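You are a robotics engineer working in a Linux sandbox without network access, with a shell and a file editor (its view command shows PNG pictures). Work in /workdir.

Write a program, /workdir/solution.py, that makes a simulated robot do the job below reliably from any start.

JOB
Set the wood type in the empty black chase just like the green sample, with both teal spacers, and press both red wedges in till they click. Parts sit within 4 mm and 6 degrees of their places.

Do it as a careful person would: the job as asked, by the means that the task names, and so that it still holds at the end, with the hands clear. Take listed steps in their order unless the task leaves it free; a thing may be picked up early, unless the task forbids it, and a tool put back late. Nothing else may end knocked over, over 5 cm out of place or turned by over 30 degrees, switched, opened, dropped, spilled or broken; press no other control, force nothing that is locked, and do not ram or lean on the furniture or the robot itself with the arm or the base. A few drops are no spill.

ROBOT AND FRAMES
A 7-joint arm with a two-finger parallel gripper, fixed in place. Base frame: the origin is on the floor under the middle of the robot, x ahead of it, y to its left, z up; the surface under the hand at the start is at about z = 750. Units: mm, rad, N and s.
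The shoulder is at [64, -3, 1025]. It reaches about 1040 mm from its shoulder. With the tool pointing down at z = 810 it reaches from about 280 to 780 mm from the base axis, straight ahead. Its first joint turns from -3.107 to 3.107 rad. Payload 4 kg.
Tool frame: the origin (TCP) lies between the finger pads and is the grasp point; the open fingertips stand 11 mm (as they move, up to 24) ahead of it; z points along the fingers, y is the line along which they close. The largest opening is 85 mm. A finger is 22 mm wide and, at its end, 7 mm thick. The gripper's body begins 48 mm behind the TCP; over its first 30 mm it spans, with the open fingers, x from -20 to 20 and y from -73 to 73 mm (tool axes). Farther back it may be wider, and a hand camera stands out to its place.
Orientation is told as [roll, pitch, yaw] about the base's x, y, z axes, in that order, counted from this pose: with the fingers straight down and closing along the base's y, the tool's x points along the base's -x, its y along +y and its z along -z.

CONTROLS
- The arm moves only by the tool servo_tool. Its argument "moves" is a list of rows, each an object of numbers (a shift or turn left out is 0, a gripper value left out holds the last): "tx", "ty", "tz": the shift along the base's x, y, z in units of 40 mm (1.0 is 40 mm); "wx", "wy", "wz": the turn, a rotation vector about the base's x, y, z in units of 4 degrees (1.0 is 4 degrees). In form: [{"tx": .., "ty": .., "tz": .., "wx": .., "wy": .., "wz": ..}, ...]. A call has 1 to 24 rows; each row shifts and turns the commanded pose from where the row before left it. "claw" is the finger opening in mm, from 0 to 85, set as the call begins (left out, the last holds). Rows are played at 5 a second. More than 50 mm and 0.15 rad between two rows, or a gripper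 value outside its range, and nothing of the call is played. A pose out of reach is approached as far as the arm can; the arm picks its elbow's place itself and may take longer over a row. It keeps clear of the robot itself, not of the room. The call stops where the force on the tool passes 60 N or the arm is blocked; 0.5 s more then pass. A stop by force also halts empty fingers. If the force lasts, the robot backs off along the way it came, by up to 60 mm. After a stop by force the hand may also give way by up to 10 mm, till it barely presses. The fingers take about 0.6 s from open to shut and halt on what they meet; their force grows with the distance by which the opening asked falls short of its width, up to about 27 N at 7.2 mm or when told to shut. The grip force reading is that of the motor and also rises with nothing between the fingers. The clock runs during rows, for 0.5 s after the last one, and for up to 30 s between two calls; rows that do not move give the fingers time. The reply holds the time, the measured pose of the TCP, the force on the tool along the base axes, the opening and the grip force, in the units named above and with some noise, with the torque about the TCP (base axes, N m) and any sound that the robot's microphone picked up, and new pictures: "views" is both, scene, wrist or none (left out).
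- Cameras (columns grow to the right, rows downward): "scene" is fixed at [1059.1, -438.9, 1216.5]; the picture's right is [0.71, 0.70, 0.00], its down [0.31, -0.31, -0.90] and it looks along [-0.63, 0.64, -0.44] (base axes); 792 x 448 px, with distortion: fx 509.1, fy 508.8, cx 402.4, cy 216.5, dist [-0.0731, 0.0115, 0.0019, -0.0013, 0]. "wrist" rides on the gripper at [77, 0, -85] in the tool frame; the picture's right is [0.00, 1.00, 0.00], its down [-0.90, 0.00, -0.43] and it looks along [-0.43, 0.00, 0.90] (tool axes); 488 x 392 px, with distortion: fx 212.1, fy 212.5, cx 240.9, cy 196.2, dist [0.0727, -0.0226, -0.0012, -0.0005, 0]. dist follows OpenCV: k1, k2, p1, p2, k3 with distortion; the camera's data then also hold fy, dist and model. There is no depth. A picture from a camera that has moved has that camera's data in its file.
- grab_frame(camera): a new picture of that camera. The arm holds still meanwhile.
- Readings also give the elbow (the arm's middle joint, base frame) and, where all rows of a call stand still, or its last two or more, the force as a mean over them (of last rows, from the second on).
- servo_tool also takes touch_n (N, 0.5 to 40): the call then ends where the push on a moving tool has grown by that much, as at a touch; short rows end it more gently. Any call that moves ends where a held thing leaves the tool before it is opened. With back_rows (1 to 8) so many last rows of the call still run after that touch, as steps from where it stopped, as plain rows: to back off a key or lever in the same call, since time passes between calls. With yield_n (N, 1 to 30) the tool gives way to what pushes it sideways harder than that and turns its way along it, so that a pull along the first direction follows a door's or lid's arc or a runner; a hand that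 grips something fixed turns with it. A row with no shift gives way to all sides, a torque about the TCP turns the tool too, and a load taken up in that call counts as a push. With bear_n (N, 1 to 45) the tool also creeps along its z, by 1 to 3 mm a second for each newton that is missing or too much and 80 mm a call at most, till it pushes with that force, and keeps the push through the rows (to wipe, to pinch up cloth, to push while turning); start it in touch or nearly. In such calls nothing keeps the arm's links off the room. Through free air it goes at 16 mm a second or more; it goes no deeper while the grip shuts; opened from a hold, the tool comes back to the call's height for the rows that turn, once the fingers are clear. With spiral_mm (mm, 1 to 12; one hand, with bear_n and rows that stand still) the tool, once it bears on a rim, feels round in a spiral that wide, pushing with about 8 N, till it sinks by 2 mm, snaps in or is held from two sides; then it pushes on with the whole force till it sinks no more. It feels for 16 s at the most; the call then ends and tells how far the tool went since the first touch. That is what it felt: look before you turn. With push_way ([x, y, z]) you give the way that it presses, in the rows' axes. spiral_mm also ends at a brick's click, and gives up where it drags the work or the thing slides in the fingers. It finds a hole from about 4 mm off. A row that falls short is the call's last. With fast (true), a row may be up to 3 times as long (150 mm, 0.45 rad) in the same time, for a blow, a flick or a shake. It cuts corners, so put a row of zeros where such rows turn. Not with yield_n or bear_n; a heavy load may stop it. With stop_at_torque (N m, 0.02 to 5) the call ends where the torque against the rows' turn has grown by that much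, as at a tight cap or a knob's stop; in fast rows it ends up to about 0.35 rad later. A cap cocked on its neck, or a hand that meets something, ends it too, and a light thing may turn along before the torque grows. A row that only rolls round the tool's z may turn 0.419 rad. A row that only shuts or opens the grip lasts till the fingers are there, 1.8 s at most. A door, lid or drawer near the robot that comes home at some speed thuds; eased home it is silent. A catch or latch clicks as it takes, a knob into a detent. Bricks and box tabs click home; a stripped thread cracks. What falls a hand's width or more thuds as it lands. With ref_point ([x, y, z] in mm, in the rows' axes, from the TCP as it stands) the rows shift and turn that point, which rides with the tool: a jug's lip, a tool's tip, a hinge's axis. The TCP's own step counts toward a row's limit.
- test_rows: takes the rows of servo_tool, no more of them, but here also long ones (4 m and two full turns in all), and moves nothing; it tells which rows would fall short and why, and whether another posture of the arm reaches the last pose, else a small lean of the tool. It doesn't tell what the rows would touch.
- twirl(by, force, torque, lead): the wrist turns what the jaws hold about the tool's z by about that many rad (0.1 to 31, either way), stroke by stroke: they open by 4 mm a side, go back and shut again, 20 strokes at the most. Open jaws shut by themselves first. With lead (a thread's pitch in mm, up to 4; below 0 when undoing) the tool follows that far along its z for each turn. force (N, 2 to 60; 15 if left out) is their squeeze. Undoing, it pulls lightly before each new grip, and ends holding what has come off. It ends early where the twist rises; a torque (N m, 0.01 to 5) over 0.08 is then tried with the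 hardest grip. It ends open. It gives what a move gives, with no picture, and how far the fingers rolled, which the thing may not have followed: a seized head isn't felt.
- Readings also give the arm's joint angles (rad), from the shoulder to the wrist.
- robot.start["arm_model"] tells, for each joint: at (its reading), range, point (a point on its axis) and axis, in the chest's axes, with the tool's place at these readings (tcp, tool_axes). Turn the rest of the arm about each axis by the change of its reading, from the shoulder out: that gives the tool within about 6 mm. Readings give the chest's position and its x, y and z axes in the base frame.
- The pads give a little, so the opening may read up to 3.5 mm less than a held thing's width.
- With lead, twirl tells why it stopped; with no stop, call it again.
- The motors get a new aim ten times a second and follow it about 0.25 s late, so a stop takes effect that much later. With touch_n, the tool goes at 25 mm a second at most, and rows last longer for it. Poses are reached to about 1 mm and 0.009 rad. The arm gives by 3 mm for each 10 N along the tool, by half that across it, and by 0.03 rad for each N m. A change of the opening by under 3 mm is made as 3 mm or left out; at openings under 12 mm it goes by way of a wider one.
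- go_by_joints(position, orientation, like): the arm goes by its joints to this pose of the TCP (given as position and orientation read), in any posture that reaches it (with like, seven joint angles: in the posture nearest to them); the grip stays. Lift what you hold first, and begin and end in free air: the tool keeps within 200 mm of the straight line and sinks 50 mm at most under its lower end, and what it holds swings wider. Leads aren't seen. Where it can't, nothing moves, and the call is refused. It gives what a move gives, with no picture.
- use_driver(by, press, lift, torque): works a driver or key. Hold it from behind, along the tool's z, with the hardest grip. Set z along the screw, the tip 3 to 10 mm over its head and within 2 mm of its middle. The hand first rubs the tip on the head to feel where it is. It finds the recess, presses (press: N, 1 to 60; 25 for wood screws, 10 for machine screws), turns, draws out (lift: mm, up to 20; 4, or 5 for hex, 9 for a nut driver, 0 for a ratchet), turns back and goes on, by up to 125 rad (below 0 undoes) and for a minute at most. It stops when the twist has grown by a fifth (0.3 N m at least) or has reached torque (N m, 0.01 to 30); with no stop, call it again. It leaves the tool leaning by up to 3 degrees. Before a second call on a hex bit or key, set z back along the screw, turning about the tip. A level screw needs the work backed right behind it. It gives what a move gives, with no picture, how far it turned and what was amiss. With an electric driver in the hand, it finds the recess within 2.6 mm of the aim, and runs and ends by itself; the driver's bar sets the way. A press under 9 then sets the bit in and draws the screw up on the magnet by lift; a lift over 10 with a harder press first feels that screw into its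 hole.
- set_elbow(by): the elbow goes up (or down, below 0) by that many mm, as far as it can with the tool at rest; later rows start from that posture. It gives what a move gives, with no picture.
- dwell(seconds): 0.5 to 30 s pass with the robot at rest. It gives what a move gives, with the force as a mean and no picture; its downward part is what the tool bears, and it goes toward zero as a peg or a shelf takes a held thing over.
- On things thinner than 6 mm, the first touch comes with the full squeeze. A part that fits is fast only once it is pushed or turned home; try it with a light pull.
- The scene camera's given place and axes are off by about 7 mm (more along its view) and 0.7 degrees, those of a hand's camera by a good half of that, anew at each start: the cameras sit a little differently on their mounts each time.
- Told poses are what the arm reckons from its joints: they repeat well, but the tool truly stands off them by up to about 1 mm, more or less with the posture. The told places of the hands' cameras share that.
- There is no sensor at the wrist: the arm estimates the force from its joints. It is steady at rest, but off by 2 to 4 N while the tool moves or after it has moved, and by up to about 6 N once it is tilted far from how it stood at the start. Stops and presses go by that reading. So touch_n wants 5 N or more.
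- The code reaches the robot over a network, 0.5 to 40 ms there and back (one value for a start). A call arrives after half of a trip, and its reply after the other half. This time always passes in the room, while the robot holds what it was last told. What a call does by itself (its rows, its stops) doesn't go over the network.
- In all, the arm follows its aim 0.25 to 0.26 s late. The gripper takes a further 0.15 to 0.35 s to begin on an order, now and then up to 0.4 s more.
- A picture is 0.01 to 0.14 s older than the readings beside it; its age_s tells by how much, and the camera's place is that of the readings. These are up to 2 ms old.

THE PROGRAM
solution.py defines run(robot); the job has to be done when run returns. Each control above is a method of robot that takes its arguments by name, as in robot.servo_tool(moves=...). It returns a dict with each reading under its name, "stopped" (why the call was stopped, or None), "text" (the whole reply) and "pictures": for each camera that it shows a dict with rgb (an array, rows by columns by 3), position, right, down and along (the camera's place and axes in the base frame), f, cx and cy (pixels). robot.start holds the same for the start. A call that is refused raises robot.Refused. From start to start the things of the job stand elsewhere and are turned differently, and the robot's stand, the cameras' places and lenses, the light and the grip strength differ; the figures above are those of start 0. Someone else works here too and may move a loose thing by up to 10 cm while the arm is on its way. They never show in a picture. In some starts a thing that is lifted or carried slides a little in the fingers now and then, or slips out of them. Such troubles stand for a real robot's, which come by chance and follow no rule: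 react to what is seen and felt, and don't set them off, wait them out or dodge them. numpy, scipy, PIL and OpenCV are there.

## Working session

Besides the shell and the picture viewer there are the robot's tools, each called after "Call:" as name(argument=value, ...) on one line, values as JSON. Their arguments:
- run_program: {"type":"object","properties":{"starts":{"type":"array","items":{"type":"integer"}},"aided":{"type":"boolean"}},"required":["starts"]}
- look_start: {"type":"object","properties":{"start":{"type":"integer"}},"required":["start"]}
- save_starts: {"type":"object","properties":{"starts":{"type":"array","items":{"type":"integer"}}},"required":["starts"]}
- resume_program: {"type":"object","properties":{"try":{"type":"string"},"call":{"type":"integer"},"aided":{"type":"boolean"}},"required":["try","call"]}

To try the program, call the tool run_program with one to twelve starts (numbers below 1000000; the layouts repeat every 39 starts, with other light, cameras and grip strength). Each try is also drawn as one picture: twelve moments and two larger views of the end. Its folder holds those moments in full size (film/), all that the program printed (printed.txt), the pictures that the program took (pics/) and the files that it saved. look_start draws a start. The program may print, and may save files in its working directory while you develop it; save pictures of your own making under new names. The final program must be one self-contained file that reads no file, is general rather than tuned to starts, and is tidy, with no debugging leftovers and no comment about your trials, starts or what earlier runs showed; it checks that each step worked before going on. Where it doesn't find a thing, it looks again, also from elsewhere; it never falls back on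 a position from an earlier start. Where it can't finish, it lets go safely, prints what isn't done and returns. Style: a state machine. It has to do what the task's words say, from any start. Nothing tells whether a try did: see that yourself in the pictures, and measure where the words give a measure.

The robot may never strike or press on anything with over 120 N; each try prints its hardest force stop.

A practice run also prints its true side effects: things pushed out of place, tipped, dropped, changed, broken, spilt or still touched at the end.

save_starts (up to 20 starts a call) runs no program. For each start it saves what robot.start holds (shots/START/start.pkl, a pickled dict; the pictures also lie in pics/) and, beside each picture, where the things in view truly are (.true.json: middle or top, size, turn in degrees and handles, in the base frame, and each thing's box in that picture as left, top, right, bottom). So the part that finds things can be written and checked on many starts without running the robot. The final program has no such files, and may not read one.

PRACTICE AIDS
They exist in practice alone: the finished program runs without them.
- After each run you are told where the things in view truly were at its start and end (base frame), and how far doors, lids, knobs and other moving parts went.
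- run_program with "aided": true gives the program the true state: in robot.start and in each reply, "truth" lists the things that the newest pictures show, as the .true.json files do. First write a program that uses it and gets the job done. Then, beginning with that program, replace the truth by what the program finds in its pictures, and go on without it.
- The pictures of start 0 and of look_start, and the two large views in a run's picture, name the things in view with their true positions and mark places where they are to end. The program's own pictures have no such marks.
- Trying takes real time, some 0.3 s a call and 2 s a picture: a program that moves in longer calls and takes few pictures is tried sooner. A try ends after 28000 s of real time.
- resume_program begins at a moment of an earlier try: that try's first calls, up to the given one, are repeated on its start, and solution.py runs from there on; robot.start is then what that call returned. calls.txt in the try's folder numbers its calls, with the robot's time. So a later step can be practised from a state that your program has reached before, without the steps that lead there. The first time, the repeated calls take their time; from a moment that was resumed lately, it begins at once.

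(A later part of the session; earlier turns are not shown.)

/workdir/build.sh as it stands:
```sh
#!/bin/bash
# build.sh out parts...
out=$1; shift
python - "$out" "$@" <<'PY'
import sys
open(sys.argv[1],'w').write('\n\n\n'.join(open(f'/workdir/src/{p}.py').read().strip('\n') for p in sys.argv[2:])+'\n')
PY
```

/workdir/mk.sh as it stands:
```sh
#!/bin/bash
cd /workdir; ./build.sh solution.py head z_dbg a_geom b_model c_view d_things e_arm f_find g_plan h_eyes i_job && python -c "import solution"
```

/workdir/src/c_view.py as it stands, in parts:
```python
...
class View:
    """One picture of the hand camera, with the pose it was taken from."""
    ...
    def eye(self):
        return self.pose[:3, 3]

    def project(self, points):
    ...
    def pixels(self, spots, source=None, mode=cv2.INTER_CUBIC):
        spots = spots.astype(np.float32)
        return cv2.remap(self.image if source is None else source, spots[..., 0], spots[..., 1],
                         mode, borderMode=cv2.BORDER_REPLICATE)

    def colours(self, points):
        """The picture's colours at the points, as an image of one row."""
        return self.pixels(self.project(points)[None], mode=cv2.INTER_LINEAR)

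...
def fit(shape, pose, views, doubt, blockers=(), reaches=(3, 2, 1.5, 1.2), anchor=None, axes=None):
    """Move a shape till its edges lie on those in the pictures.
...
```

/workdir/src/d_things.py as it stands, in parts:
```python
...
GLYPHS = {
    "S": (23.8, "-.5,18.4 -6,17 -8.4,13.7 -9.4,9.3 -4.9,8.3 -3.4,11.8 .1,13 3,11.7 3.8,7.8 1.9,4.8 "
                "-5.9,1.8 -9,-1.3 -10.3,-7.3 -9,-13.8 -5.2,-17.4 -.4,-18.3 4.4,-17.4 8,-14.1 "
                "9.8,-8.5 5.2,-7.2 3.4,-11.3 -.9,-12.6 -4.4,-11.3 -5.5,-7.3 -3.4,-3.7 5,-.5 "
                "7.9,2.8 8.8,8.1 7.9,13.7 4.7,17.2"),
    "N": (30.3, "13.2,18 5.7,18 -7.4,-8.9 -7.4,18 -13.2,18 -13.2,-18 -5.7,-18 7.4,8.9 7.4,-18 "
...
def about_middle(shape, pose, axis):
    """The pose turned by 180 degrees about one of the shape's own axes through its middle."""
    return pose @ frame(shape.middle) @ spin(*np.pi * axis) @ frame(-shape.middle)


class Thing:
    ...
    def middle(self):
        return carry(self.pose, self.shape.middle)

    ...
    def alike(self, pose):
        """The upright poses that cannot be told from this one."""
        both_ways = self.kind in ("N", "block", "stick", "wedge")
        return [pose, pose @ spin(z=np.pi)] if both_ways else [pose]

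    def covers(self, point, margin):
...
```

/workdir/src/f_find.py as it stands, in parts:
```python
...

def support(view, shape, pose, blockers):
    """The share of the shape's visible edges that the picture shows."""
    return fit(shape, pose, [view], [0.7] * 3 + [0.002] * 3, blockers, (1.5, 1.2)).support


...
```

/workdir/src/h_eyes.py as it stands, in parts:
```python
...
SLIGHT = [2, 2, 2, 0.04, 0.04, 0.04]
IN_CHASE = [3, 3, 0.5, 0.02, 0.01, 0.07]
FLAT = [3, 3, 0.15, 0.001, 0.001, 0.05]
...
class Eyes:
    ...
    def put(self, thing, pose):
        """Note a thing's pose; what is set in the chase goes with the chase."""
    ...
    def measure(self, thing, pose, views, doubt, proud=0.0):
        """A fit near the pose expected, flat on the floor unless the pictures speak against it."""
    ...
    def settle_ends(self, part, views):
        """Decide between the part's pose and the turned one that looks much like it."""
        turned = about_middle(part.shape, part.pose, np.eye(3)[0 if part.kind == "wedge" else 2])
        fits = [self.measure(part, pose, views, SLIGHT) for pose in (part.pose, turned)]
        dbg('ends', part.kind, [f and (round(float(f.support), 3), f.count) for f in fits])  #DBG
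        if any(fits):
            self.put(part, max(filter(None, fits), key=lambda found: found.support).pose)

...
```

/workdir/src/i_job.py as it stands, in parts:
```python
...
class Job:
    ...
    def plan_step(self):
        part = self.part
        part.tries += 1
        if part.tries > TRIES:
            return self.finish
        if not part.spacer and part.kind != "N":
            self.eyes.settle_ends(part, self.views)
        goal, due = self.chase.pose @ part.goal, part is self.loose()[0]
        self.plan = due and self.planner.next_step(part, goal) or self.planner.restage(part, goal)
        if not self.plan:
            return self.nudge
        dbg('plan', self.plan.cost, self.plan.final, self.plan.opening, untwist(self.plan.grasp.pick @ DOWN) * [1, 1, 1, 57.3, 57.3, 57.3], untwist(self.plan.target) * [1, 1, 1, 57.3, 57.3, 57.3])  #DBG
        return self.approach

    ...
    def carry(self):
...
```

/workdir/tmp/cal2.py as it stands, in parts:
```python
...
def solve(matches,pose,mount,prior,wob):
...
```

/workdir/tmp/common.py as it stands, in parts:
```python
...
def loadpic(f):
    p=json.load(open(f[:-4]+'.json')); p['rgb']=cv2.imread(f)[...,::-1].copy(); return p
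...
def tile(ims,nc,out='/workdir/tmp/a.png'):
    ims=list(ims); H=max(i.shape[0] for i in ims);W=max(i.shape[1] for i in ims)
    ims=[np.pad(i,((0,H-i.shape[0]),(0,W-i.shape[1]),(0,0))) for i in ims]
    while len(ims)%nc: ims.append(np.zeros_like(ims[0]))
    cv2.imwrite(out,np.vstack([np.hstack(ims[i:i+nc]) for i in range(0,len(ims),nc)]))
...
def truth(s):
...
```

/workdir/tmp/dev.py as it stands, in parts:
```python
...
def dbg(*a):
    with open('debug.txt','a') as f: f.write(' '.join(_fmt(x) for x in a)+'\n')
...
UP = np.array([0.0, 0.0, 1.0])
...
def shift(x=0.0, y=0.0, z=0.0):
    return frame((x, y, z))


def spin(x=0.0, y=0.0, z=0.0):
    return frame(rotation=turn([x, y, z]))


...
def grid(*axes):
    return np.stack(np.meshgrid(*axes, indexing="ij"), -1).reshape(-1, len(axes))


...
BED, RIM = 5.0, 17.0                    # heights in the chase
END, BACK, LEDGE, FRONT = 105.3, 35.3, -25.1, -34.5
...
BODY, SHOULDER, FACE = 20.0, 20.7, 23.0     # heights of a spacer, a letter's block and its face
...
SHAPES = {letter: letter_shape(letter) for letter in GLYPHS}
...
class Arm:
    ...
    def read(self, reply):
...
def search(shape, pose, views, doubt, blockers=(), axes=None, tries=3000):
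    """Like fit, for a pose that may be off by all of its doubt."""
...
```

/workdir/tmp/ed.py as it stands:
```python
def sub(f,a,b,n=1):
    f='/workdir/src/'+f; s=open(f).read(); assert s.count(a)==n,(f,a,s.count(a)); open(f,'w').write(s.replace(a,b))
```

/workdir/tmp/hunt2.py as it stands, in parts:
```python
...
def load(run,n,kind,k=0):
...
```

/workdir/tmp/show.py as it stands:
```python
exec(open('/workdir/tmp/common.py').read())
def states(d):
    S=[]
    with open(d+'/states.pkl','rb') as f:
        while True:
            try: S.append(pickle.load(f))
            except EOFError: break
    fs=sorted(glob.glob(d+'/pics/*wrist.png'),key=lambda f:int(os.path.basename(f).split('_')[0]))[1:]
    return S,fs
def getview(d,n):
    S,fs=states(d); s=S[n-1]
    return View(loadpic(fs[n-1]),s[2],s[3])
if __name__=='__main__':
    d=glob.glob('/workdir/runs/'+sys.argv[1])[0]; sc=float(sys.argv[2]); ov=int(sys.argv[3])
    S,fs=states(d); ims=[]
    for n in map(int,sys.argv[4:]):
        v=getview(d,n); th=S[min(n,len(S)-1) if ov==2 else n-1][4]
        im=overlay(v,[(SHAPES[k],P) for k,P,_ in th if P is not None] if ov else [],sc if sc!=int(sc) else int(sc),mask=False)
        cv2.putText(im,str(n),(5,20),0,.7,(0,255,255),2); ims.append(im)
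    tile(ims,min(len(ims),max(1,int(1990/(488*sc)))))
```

View /workdir/tmp/a.png

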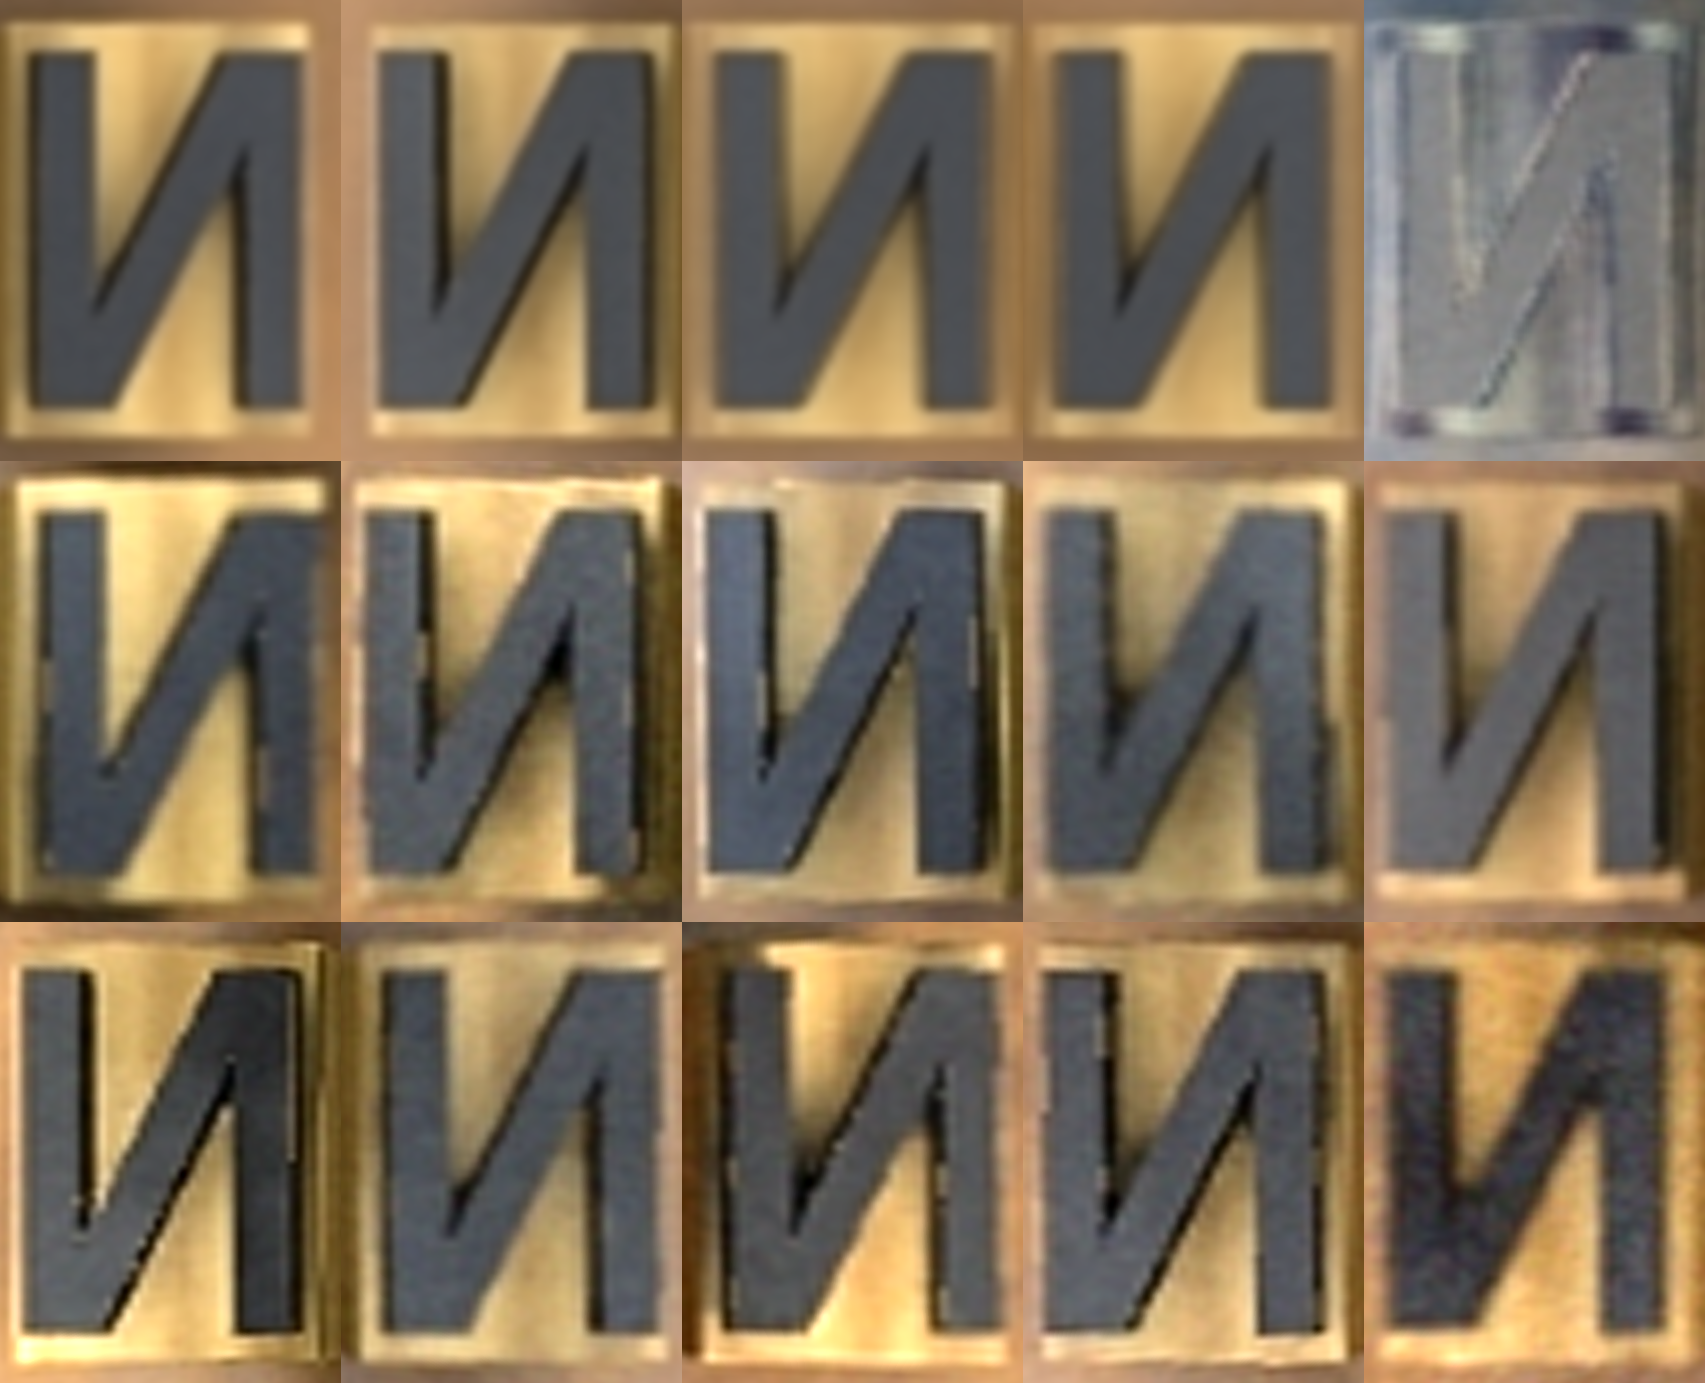

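```bash
cd /workdir && cat > tmp/ngrain.py <<'EOF'
exec(open('/workdir/tmp/show.py').read().split("if __name__")[0])
import re
K='N'; data=[]
for d in sorted(glob.glob('/workdir/runs/02[023]_*')+glob.glob('/workdir/runs/01[6-9]_*')):
    if not os.path.exists(d+'/states.pkl'): continue
    s=int(d.split('start')[1]); T=dict(truth(s))[K]
    L=open(d+'/debug.txt').read().split('\n'); S,fs=states(d)
    i=next((i for i,l in enumerate(L) if l.startswith('== approach '+K)),None)
    if i is None: continue
    n0=int(L[i+1].split()[1]); P0=[P for k,P,_ in S[n0-1][4] if k==K][0]
    if norm(P0[:2,3]-T[:2,3])>8: continue
    for tag,n in (('loc',n0-1),('app',n0)):
        v=View(loadpic(fs[n-1]),S[n-1][2],S[n-1][3])
        f=fit(SHAPES[K],P0,[v],FLAT); P=f.pose
        if f.support<0.7: continue
        if P[:3,0]@T[:3,0]<0: P=P@spin(z=np.pi)
        data.append((os.path.basename(d),tag,{k:v.__dict__[k] for k in ('image','told','tool','focal','centre','dist','gap','mount')},P))
    i=next((i for i,l in enumerate(L) if l.startswith('== read_sample')),None)
    n=int(L[i+1].split()[1]); v=View(loadpic(fs[n-1]),S[n-1][2],S[n-1][3]); SP=S[n+1][4][1][1]
    if SP is not None:
        f=search(SHAPES[K],SP@shift(-105.3+23.8+15.5,BACK-21,BED),[v],IN_CHASE)
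        if f.support>0.6: data.append((os.path.basename(d),'smp',{k:v.__dict__[k] for k in ('image','told','tool','focal','centre','dist','gap','mount')},f.pose))
pickle.dump(data,open('/workdir/tmp/ngrain.pkl','wb')); print(len(data))
EOF
python3 tmp/ngrain.py; cat > tmp/ng2.py <<'EOF'
exec(open('/workdir/tmp/common.py').read())
data=pickle.load(open('/workdir/tmp/ngrain.pkl','rb'))
def mk(d):
    v=View.__new__(View); v.__dict__.update(d); return v
xs=np.arange(-17,17.01,0.1); ys=np.arange(23,-23.01,-0.1)
g=np.stack([*np.meshgrid(xs,ys),np.full((len(ys),len(xs)),SHOULDER)],-1)
ims=[]
for tag in ('loc','app','smp'):
    A=np.array([np.log(mk(d).pixels(mk(d).project(carry(P,g))).clip(0).mean(2)+10) for _,t,d,P in data if t==tag])
    D=A-A[:,::-1,::-1]; print(tag,len(A))
    ims+= [ (A.mean(0)-A.mean())*200+128, 128+D.mean(0)*600, 128+50*D.mean(0)/(D.std(0)+1e-3)]
tile([np.dstack([i.clip(0,255).astype(np.uint8)]*3) for i in ims[0::3]+ims[1::3]+ims[2::3]],3)
EOF
python3 tmp/ng2.py
```

```text
109
loc 38
app 35
smp 36
```

View /workdir/tmp/a.png

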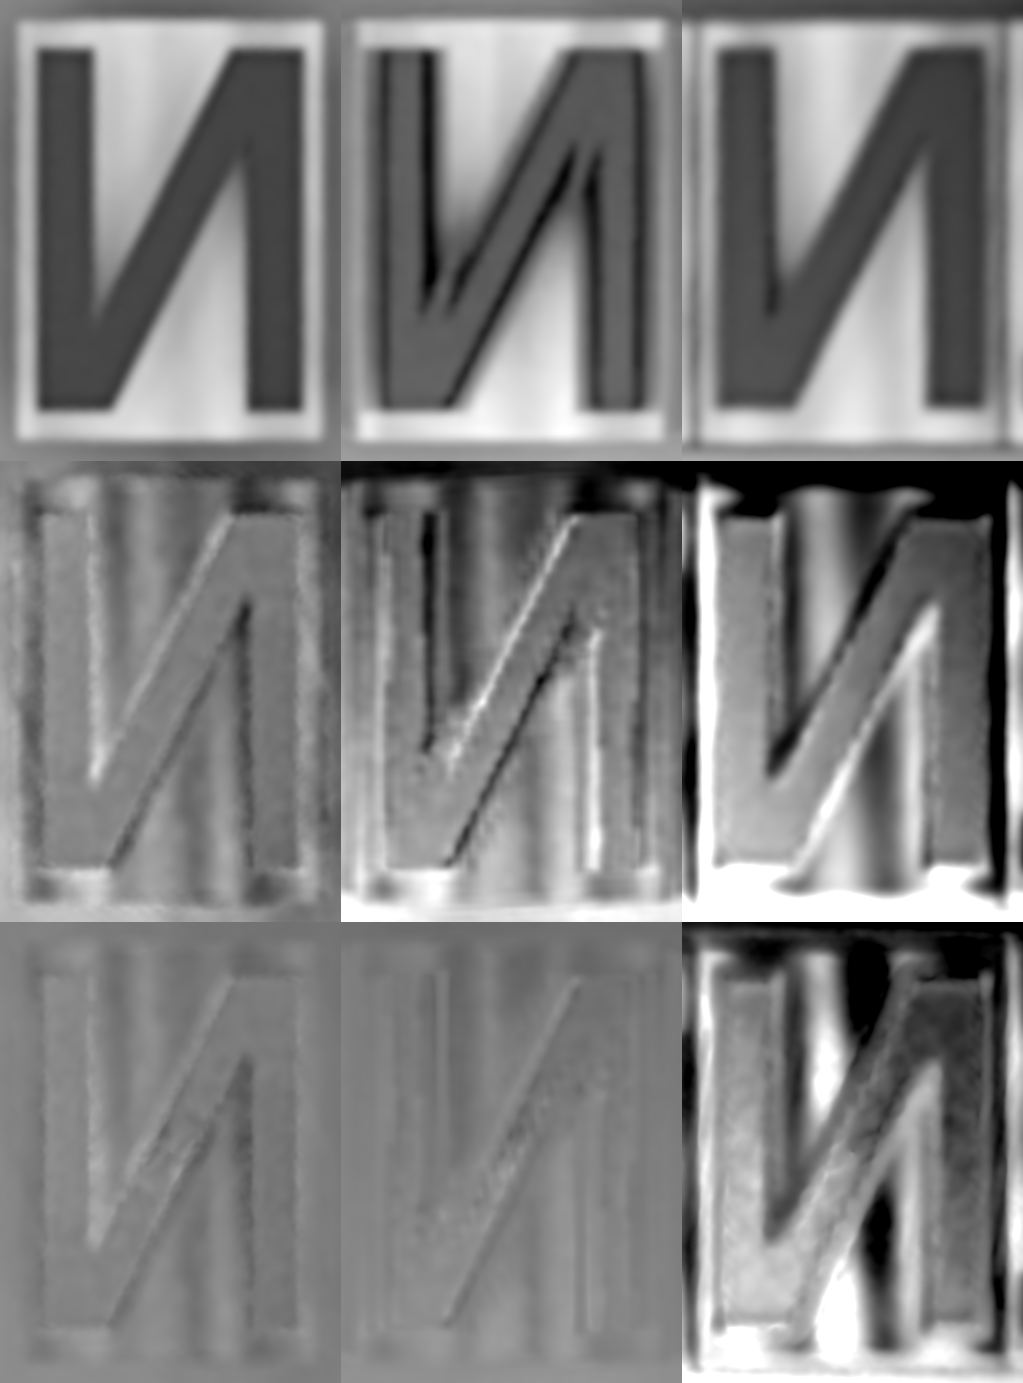

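```bash
cd /workdir && cat > tmp/ng3.py <<'EOF'
exec(open('/workdir/tmp/common.py').read())
data=pickle.load(open('/workdir/tmp/ngrain.pkl','rb'))
def mk(d):
    v=View.__new__(View); v.__dict__.update(d); return v
def score(v,P):
    def L(x,ys): return np.log(v.colours(carry(P,grid([x-.5,x,x+.5],ys,[SHOULDER]))).mean())
    ys=np.arange(13.5,19.6,1.0)
    def half(s): return L(-2.5*s,ys*s)-0.5*L(1.5*s,ys*s)-0.5*L(-5*s,ys*s), L(-2.5*s,ys*s)-L(1.5*s,ys*s)
    a,b=half(1),half(-1)
    return a[0]-b[0],a[1]-b[1]
rows={}
for name,t,d,P in data: rows.setdefault(name,{})[t]=score(mk(d),P)
for k,r in rows.items(): print(k.ljust(13),int(k.split('start')[1])%39,' '.join('%s %5.2f %5.2f'%(t,*r[t]) for t in ('smp','loc','app') if t in r))
EOF
python3 tmp/ng3.py; cat tmp/lay.py
```

```text
016_start80   2 smp  0.16  0.17 loc  0.03 -0.22 app  0.04 -0.31
017_start80   2 smp  0.17  0.17 loc  0.05 -0.21 app  0.26 -0.24
017_start82   4 smp  0.13  0.17 loc  0.05  0.01 app  0.10  0.04
017_start87   9 smp  0.16  0.18 loc  0.15  0.35 app  0.13  0.37
019_start80   2 smp  0.18  0.18 loc  0.04 -0.19 app  0.05 -0.23
019_start84   6 smp  0.12  0.19 loc  0.10  0.12 app  0.11  0.16
019_start85   7 smp  0.13  0.19 loc  0.13  0.29
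019_start87   9 smp  0.14  0.14 loc  0.14  0.32 app  0.18  0.45
020_start100  22 smp  0.12  0.16 loc  0.06  0.15 app  0.09  0.12
020_start101  23 smp  0.18  0.24 loc  0.04 -0.11 app  0.03 -0.07
020_start90   12 smp  0.12  0.19 loc  0.07  0.05 app  0.10  0.07
020_start93   15 smp  0.10  0.16 loc  0.04 -0.01 app  0.05 -0.03
020_start94   16 loc  0.05 -0.00 app  0.09 -0.01
020_start95   17 smp  0.13  0.20 loc  0.12  0.22
020_start97   19 smp  0.13  0.20 loc  0.04  0.05 app  0.11  0.17
020_start98   20 smp  0.13  0.18 loc  0.08  0.12 app  0.15  0.24
022_start102  24 smp  0.14  0.20 loc  0.15  0.30 app  0.19  0.35
022_start103  25 smp  0.14  0.20 loc  0.10  0.07 app  0.13  0.05
022_start104  26 smp  0.11  0.14 loc  0.05  0.06 app  0.11  0.18
022_start105  27 smp  0.15  0.19 loc  0.10  0.18 app  0.07  0.20
022_start106  28 smp  0.12  0.17 loc  0.07  0.08 app  0.08  0.10
022_start108  30 smp  0.15  0.18 loc  0.08  0.14 app  0.06  0.07
022_start109  31 smp  0.15  0.23 loc  0.09  0.12 app  0.16  0.16
022_start111  33 smp  0.11  0.18 loc  0.05  0.07 app  0.05  0.02
022_start112  34 loc  0.19  0.38 app  0.15  0.43
022_start113  35 smp  0.12  0.15 loc  0.09  0.13 app  0.16  0.23
023_start107  29 smp  0.14  0.22 loc  0.09 -0.02 app  0.04 -0.15
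023_start110  32 smp  0.15  0.27 loc -0.01 -0.12 app  0.03 -0.03
023_start112  34 smp  0.14  0.23 loc  0.21  0.42 app  0.17  0.38
023_start114  36 smp  0.11  0.20 loc  0.09  0.19 app  0.14  0.30
023_start115  37 smp  0.11  0.18 loc  0.07  0.10
023_start116  38 smp  0.12  0.19 loc  0.07 -0.01 app  0.08 -0.01
023_start117  0 smp  0.13  0.20 loc  0.04 -0.03 app  0.09  0.10
023_start118  1 smp  0.14  0.21 loc  0.02 -0.06 app  0.05 -0.02
023_start119  2 smp  0.13  0.21 loc  0.07  0.04 app  0.11  0.03
023_start120  3 smp  0.14  0.19 loc  0.06 -0.06 app  0.08 -0.06
023_start121  4 smp  0.17  0.22 loc  0.12  0.10 app  0.14  0.02
023_start122  5 smp  0.11  0.19 loc  0.07  0.09 app  0.09  0.12
import json,pickle,numpy as np,cv2
def things(s):
    T={}
    for c in ('scene','wrist'):
        for t in json.load(open(f'/workdir/shots/{s}/pics/000_{c}.true.json'))['things']:
            T[(t['name'],tuple(t['centre']))]=t
    return list(T.values())
def box(t):
    sx,sy,sz=t['size']
    if t['tilt']==90: sy=sz
    a=np.radians(t['yaw']);R=np.array([[np.cos(a),-np.sin(a)],[np.sin(a),np.cos(a)]])
    return np.array([[1,1],[-1,1],[-1,-1],[1,-1]])*[sx/2,sy/2]@R.T+t['centre'][:2]
if __name__=='__main__':
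    ims=[]
    M=np.array([[1,-1],[1,1]])/2**.5
    for s in range(39):
        im=np.full((240,480,3),255,np.uint8)
        f=lambda p:((p@M.T*[1,-1]+[500,850])*0.35).astype(np.int32)
        for r in (733,): 
            cv2.circle(im,tuple(map(int,f(np.array([0,0.])))),int((r+62)*.35),(200,200,200),1)
        for t in things(s):
            n=t['name']; c=(0,0,255) if 'wedge' in n else (160,160,0) if 'spacing' in n else (0,140,220) if 'letter' in n else (0,0,0) if 'black' in n else (0,150,0) if 'sample' in n else (255,0,255) if t['foot_top_z'][1]>775 else (190,190,190)
            cv2.polylines(im,[f(box(t))],True,c,1,cv2.LINE_AA)
            if 'black' in n:
                b=f(box(t)); cv2.line(im,tuple(map(int,b[2])),tuple(map(int,b[3])),(0,0,255),2)
        cv2.putText(im,str(s),(5,20),0,0.7,(0,0,0),2); cv2.rectangle(im,(0,0),(479,239),(0,0,0),1)
        ims.append(im)
    ims.append(ims[0]*0)
    cv2.imwrite('/workdir/tmp/a.png',np.vstack([np.hstack(ims[i:i+4]) for i in range(0,40,4)]))
    names={}
    for s in range(39):
        for t in things(s): names.setdefault(t['name'],[]).append(list(np.array(t['centre'][:2])@M.T)+[t['foot_top_z'][1]])
    for n,v in names.items(): v=np.array(v);print(n,len(v),v.min(0).round(),v.max(0).round())
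```

```bash
cd /workdir && cat > tmp/ng4.py <<'EOF'
exec(open('/workdir/tmp/common.py').read())
data=pickle.load(open('/workdir/tmp/ngrain.pkl','rb'))
def mk(d):
    v=View.__new__(View); v.__dict__.update(d); return v
xs=np.arange(-6,4.1,1.0)
def prof(v,P,ys):
    c=np.log(v.colours(carry(P,grid(xs,ys,[SHOULDER])))[0].reshape(len(xs),-1,3).mean(1))
    return c
for ys in (np.arange(13.5,19.6,1.0),np.arange(10,19.1,1.0),np.arange(15,19.6,1.0)):
  for tag in ('loc','app'):
    D=np.array([prof(mk(d),P,ys)-prof(mk(d),P@spin(z=np.pi),ys) for n,t,d,P in data if t==tag])
    print(ys[0],tag,'lum',D.mean(2).mean(0).round(2),'b-r',(D[...,2]-D[...,0]).mean(0).round(3))
    for name,F in (('lum',D.mean(2)),('b-r',D[...,2]-D[...,0])):
        C=np.cov(F.T)+np.eye(len(xs))*1e-4; w=np.linalg.solve(C,F.mean(0)); s=F@w
        print('   ',name,'z %.1f'%(s.mean()/s.std()),'min %.2f'%(s.min()/s.mean()),(w/abs(w).max()).round(1))
    for a,b,c in ((-5,-2,1),(-5,-2,2),(-5,-3,1),(-4,-2,1),(-4,-2,0),(-5,-3,0),(-5,-2,0)):
        F=D.mean(2); i=lambda x:int(x+6); s=F[:,i(b)]-(F[:,i(a)]*(c-b)+F[:,i(c)]*(b-a))/(c-a)
        print('      ',(a,b,c),'z %.1f min %.2f'%(s.mean()/s.std(),s.min()/s.mean()),end='')
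    print()
EOF
python3 tmp/ng4.py
```

```text
13.5 loc lum [-0.05 -0.06 -0.01  0.03  0.03 -0.   -0.03 -0.05 -0.06 -0.04  0.  ] b-r [ 0.011  0.007  0.023  0.036  0.031  0.012 -0.002 -0.01  -0.013 -0.01  -0.003]
    lum z 4.9 min 0.46 [ 0.  -1.   0.1  0.8  1.  -0.1 -0.4 -0.3 -0.7 -0.   0.6]
    b-r z 2.7 min 0.22 [-0.5 -0.8  0.4  1.   0.9 -0.  -0.5 -0.3 -0.2 -0.3  0.4]
       (-5, -2, 1) z 2.9 min 0.31       (-5, -2, 2) z 2.6 min 0.22       (-5, -3, 1) z 2.8 min 0.38       (-4, -2, 1) z 2.6 min 0.23       (-4, -2, 0) z 3.0 min 0.35       (-5, -3, 0) z 2.9 min 0.46       (-5, -2, 0) z 3.2 min 0.46
13.5 app lum [-0.15 -0.14 -0.09 -0.03 -0.01 -0.05 -0.09 -0.11 -0.11 -0.09 -0.04] b-r [-0.036 -0.035 -0.016  0.009  0.019 -0.012 -0.034 -0.041 -0.037 -0.028 -0.003]
    lum z 4.0 min 0.54 [ 0.2 -1.   0.6  0.1  0.8 -0.2 -0.2 -0.  -0.2 -0.3  0.3]
    b-r z 2.4 min 0.24 [-0.3 -0.3 -0.5  1.   0.5  0.  -0.1  0.2 -0.7 -0.1  0.1]
       (-5, -2, 1) z 1.8 min 0.53       (-5, -2, 2) z 1.6 min 0.36       (-5, -3, 1) z 2.1 min -0.49       (-4, -2, 1) z 1.2 min 0.45       (-4, -2, 0) z 1.3 min 0.43       (-5, -3, 0) z 1.8 min -0.96       (-5, -2, 0) z 1.9 min 0.44
10.0 loc lum [-0.04 -0.05 -0.01  0.03  0.03  0.01 -0.03 -0.05 -0.05 -0.02  0.  ] b-r [ 0.014  0.009  0.024  0.034  0.03   0.013 -0.005 -0.015 -0.014 -0.01  -0.007]
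    lum z 4.4 min 0.58 [ 0.  -1.   0.1  0.7  0.9 -0.1 -0.5 -0.3 -0.3  0.   0.4]
    b-r z 2.9 min 0.25 [-0.5 -0.8  0.3  1.   0.8  0.1 -0.3 -0.6 -0.3  0.   0.2]
       (-5, -2, 1) z 3.2 min 0.44       (-5, -2, 2) z 2.5 min 0.27       (-5, -3, 1) z 3.2 min 0.48       (-4, -2, 1) z 2.6 min 0.30       (-4, -2, 0) z 3.0 min 0.43       (-5, -3, 0) z 3.0 min 0.35       (-5, -2, 0) z 3.4 min 0.49
10.0 app lum [-0.14 -0.13 -0.08 -0.02  0.   -0.04 -0.07 -0.09 -0.09 -0.07 -0.03] b-r [-0.035 -0.033 -0.012  0.012  0.023 -0.005 -0.028 -0.033 -0.027 -0.016 -0.004]
    lum z 3.5 min 0.44 [ 0.1 -1.   0.5  0.2  1.   0.2 -0.7 -0.4 -0.1  0.   0.3]
    b-r z 2.7 min 0.05 [-0.5 -0.2 -0.5  1.   0.7  0.2 -0.5  0.  -0.2 -0.3  0.1]
       (-5, -2, 1) z 1.4 min 0.21       (-5, -2, 2) z 1.1 min -0.08       (-5, -3, 1) z 1.4 min -1.20       (-4, -2, 1) z 1.1 min 0.08       (-4, -2, 0) z 1.4 min 0.27       (-5, -3, 0) z 1.7 min -1.36       (-5, -2, 0) z 2.0 min 0.38
15.0 loc lum [-0.06 -0.06 -0.01  0.03  0.03 -0.   -0.03 -0.05 -0.06 -0.04 -0.  ] b-r [ 0.011  0.007  0.024  0.037  0.033  0.014 -0.001 -0.009 -0.011 -0.01  -0.001]
    lum z 4.9 min 0.47 [ 0.1 -1.   0.2  0.7  0.6  0.  -0.4 -0.2 -0.4 -0.2  0.6]
    b-r z 2.8 min 0.39 [-0.5 -1.   0.4  1.   1.   0.1 -0.5 -0.4 -0.1 -0.5  0.5]
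       (-5, -2, 1) z 2.7 min 0.33       (-5, -2, 2) z 2.4 min 0.19       (-5, -3, 1) z 2.7 min 0.39       (-4, -2, 1) z 2.4 min 0.22       (-4, -2, 0) z 2.9 min 0.35       (-5, -3, 0) z 2.9 min 0.50       (-5, -2, 0) z 3.2 min 0.48
15.0 app lum [-0.15 -0.14 -0.09 -0.03 -0.01 -0.05 -0.09 -0.11 -0.12 -0.09 -0.04] b-r [-0.037 -0.034 -0.016  0.008  0.018 -0.012 -0.035 -0.041 -0.041 -0.03  -0.005]
    lum z 3.6 min 0.53 [ 0.2 -1.   0.6  0.1  0.9 -0.3 -0.4 -0.2  0.1 -0.3  0.2]
    b-r z 2.3 min 0.21 [-0.5 -0.2 -0.6  1.   0.4  0.2 -0.2  0.5 -0.5 -0.5  0.2]
       (-5, -2, 1) z 1.7 min 0.43       (-5, -2, 2) z 1.6 min 0.45       (-5, -3, 1) z 2.0 min -0.54       (-4, -2, 1) z 1.2 min 0.44       (-4, -2, 0) z 1.3 min 0.40       (-5, -3, 0) z 1.8 min -1.00       (-5, -2, 0) z 1.8 min 0.38
```

```bash
cd /workdir && python3 - <<'EOF'
exec(open('/workdir/tmp/ed.py').read())
sub('d_things.py','''        both_ways = self.kind in ("N", "block", "stick", "wedge")
        return [pose, pose @ spin(z=np.pi)] if both_ways else [pose]
''','''        return [pose] if self.kind in GLYPHS else [pose, pose @ spin(z=np.pi)]
''')
sub('f_find.py','''def support(view''','''def streak(view, pose):
    """How plainly the picture shows the light streak in the wood, left of an upright N's middle."""
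    stripes = carry(pose, grid([-5.0, -2.3, 0.4], np.arange(13.5, 20), [SHOULDER]))
    return np.log(view.colours(stripes).reshape(3, -1).mean(1) + 1) @ [-1, 2, -1]


def support(view''')
sub('h_eyes.py','''        fits = [self.measure(part, pose, views, SLIGHT) for pose in (part.pose, turned)]
''','''        if part.kind == "N":
            dbg('streak', streak(views[0], part.pose), streak(views[0], turned))  #DBG
            self.put(part, max(part.pose, turned, key=lambda pose: streak(views[0], pose)))
            return
        fits = [self.measure(part, pose, views, SLIGHT) for pose in (part.pose, turned)]
''')
sub('i_job.py','''        if not part.spacer and part.kind != "N":
''','''        if not part.spacer:
''')
EOF
cat > tmp/ng5.py <<'EOF'
exec(open('/workdir/tmp/common.py').read())
data=pickle.load(open('/workdir/tmp/ngrain.pkl','rb'))
def mk(d):
    v=View.__new__(View); v.__dict__.update(d); return v
for tag in ('loc','app','smp'):
    s=np.array([streak(mk(d),P)-streak(mk(d),about_middle(SHAPES['N'],P,UP)) for n,t,d,P in data if t==tag]); print(tag,np.sort(s).round(2))
EOF
python3 tmp/ng5.py; cat tmp/slips.py | head -40; python3 tmp/slips.py 2>&1 | tail -30
```

```text
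loc [0.05 0.08 0.09 0.09 0.1  0.1  0.1  0.11 0.11 0.12 0.12 0.13 0.13 0.14 0.14 0.14 0.16 0.16 0.16 0.16 0.16 0.16 0.16 0.16 0.17 0.17 0.17 0.18 0.18 0.18 0.19 0.19 0.2  0.22 0.24 0.25 0.25 0.3 ]
app [0.1  0.12 0.12 0.12 0.13 0.14 0.14 0.14 0.14 0.15 0.17 0.18 0.18 0.19 0.19 0.2  0.2  0.2  0.21 0.22 0.22 0.22 0.22 0.23 0.25 0.25 0.27 0.27 0.27 0.28 0.3  0.31 0.31 0.32 0.83]
smp [0.18 0.19 0.2  0.2  0.2  0.2  0.2  0.21 0.22 0.22 0.23 0.23 0.23 0.23 0.23 0.23 0.23 0.23 0.24 0.24 0.24 0.24 0.25 0.26 0.26 0.26 0.27 0.28 0.28 0.28 0.29 0.3  0.31 0.32 0.32 0.33]
import glob,sys,re,collections
C=collections.defaultdict(lambda:[0,0])
for d in sorted(sum((glob.glob('/workdir/runs/'+g) for g in sys.argv[1:]),[])):
    try: L=open(d+'/debug.txt').read().split('\n')
    except: continue
    kind=None; row=[]; fin=None
    for l in L:
        if l.startswith('== '): kind=l.split()[2]
        if l.startswith('plan '): fin=l.split()[2]
        if l.startswith('grip '):
            key=('letter' if len(kind)==1 else kind,fin); C[key][0]+=1; row.append(kind[:2]+('' if fin=='True' else '~'))
        if l.startswith('in_hand'):
            m=re.findall(r'\[(.*?)\]',l)
            if m and float(m[-1].split()[2])>2: row[-1]+='(%s)'%m[-1].split()[2]
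        if l.startswith('REPLY') and 'left the tool' in l: C[key][1]+=1; row[-1]+='!!r'+re.search(r'row (\d+)',l).group(1)
    print(d.split('/')[-1],' '.join(row))
for k in sorted(C,key=str): print(k,C[k])
```

```bash
cd /workdir && python3 - <<'EOF'
import glob,re
import numpy as np
for f in sorted(glob.glob('runs/01[3-9]*/debug.txt')+glob.glob('runs/02*/debug.txt')):
    L=open(f).read().split('\n'); kind=None
    for i,l in enumerate(L):
        if l.startswith('== '): kind=l.split()[2]; st=l.split()[1]
        if l.startswith('REPLY') and 'left the tool' in l:
            if any('forced' in x for x in L[i:i+3]): continue
            p=np.array(re.search(r'\[(.*?)\]',l)[1].split(),float)
            j=next((j for j in range(i,len(L)) if L[j].startswith('== seek')),None)
            H=[]
            if j:
                j+=1
                while j<len(L) and not L[j].startswith('=='):
                    m=re.match(r' hunt \S+ worth (\S+) sup (\S+) looks (\S+) \[(.*?)\] \[(.*?)\] (\S+)',L[j])
                    if m: H.append((float(m[1]),m[4],m[5],m[6]))
                    j+=1
            b=max(H,default=None)
            if b:
                q=np.array(b[1].split(),float)
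                print(f[5:18],kind,st,re.search(r'row \d+',l)[0],p,'edge %.0f'%((p[0]+p[1])/2**.5),'->',q,'d %.0f'%np.linalg.norm((q-p)[:2]),'w',b[0],'up',b[2],b[3])
EOF
python3 tmp/lay.py | head -20
```

```text
017_start84/d S carry row 18 [369.8 358.1 812.3] edge 515 -> [274.5 289.8 792.8] d 117 w 0.04 up 0.0 -1.0 -0.0 3.05
017_start87/d stick carry row 14 [531.7 228.7 863.4] edge 538 -> [523.3 230.7 773.8] d 9 w 0.36 up 0.0 -0.0 1.0 31.21
018_start84/d stick carry row 5 [737.  -67.  836.7] edge 474 -> [733.7 -59.5 760.4] d 8 w 0.64 up 0.0 0.0 1.0 1.62
018_start84/d stick carry row 5 [627.   85.3 832.7] edge 504 -> [651.  101.5 756.7] d 29 w 0.73 up 0.0 1.0 -0.0 1.94
018_start84/d stick carry row 3 [631.   72.9 832.5] edge 498 -> [623.3  67.7 757. ] d 9 w 0.68 up -0.0 1.0 0.0 0.59
018_start87/d stick carry row 5 [ 674.1  -30.2 1052.7] edge 455 -> [821.8 -80.9 816.4] d 156 w 0.02 up 0.0 -0.0 1.0 36.16
019_start84/d S insert row 5 [530.5 309.8 808.3] edge 594 -> [531.1 310.7 766.2] d 1 w 0.5 up -0.0 0.0 1.0 2.00
019_start84/d N carry row 15 [416.  338.3 816.7] edge 533 -> [392.8 325.7 761.2] d 26 w 0.59 up 0.0 -0.0 1.0 0.62
019_start85/d E carry row 12 [520.9 385.6 821.2] edge 641 -> [515.3 387.  760.9] d 6 w 0.54 up 0.0 -0.0 1.0 0.96
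019_start85/d wedge carry row 14 [669.   53.  811.9] edge 511 -> [616.6  79.7 755.5] d 59 w 0.47 up 0.0 1.0 0.0 2.23
019_start87/d R carry row 4 [390.6 372.4 828.8] edge 540 -> [341.8 360.9 760.4] d 50 w 0.55 up -0.0 -0.0 1.0 1.05
019_start87/d A carry row 17 [385.4 322.1 820.2] edge 500 -> [372.4 331.5 760.9] d 16 w 0.61 up 0.0 0.0 1.0 0.18
022_start105/ N carry row 5 [340.2 283.  823.9] edge 441 -> [324.6 292.8 761.5] d 18 w 0.64 up -0.0 -0.0 1.0 0.33
022_start113/ D carry row 4 [345.7 524.6 824.8] edge 615 -> [318.6 539.5 761.4] d 31 w 0.65 up 0.0 0.0 1.0 0.96
023_start114/ wedge carry row 24 [633.5  -7.5 810.3] edge 443 -> [597.1 -24.6 755.2] d 40 w 0.61 up -0.0 1.0 0.0 1.11
023_start115/ wedge carry row 18 [381.9 492.3 810.9] edge 618 -> [438.6 460.4 754.2] d 65 w 0.39 up 0.0 1.0 0.0 1.77
023_start119/ wedge set_down row 5 [646.3  47.6 784.3] edge 491 -> [646.5  46.4 755.7] d 1 w 0.56 up -0.0 1.0 -0.0 10.18
023_start121/ N carry row 21 [553.3 286.5 823.6] edge 594 -> [528.9 308.4 766.3] d 33 w 0.58 up -0.0 0.0 1.0 0.66
black chase 39 [-70. 470. 767.] [375. 716. 767.]
letter d block 39 [-456.  384.  773.] [185. 750. 777.]
letter g block 39 [-325.  393.  773.] [250. 713. 777.]
letter s block 39 [-233.  344.  773.] [359. 742. 776.]
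letter a block 39 [-263.  396.  773.] [296. 756. 778.]
letter n block 39 [-307.  396.  773.] [332. 725. 779.]
letter e block 39 [-227.  412.  773.] [313. 722. 777.]
letter r block 39 [-243.  345.  773.] [377. 714. 777.]
spacing block 39 [ 35. 363. 770.] [623. 720. 770.]
spacing stick 39 [181. 351. 770.] [675. 697. 770.]
red wedge 78 [139. 368. 762.] [611. 752. 762.]
wooden paste brush 10 [-160.  650.  763.] [199. 768. 763.]
bone folder 9 [-151.  660.  759.] [ -1. 760. 759.]
paste dish 3 [  9. 730. 770.] [110. 830. 770.]
rubber stamp 10 [-345.  605.  828.] [-196.  805.  828.]
blue glued book block 12 [-410.  453.  798.] [-260.  653.  798.]
rust glued book block 11 [-410.  450.  774.] [-260.  650.  774.]
index card 2 [-400.  585.  750.] [-301.  685.  750.]
red flat brush 4 [ 60. 715. 763.] [367. 785. 763.]
green sample chase 4 [665. 512. 803.] [715. 612. 803.]
```

```bash
cd /workdir && ./mk.sh && python3 -c "import solution"
```

```text
(no output)
```

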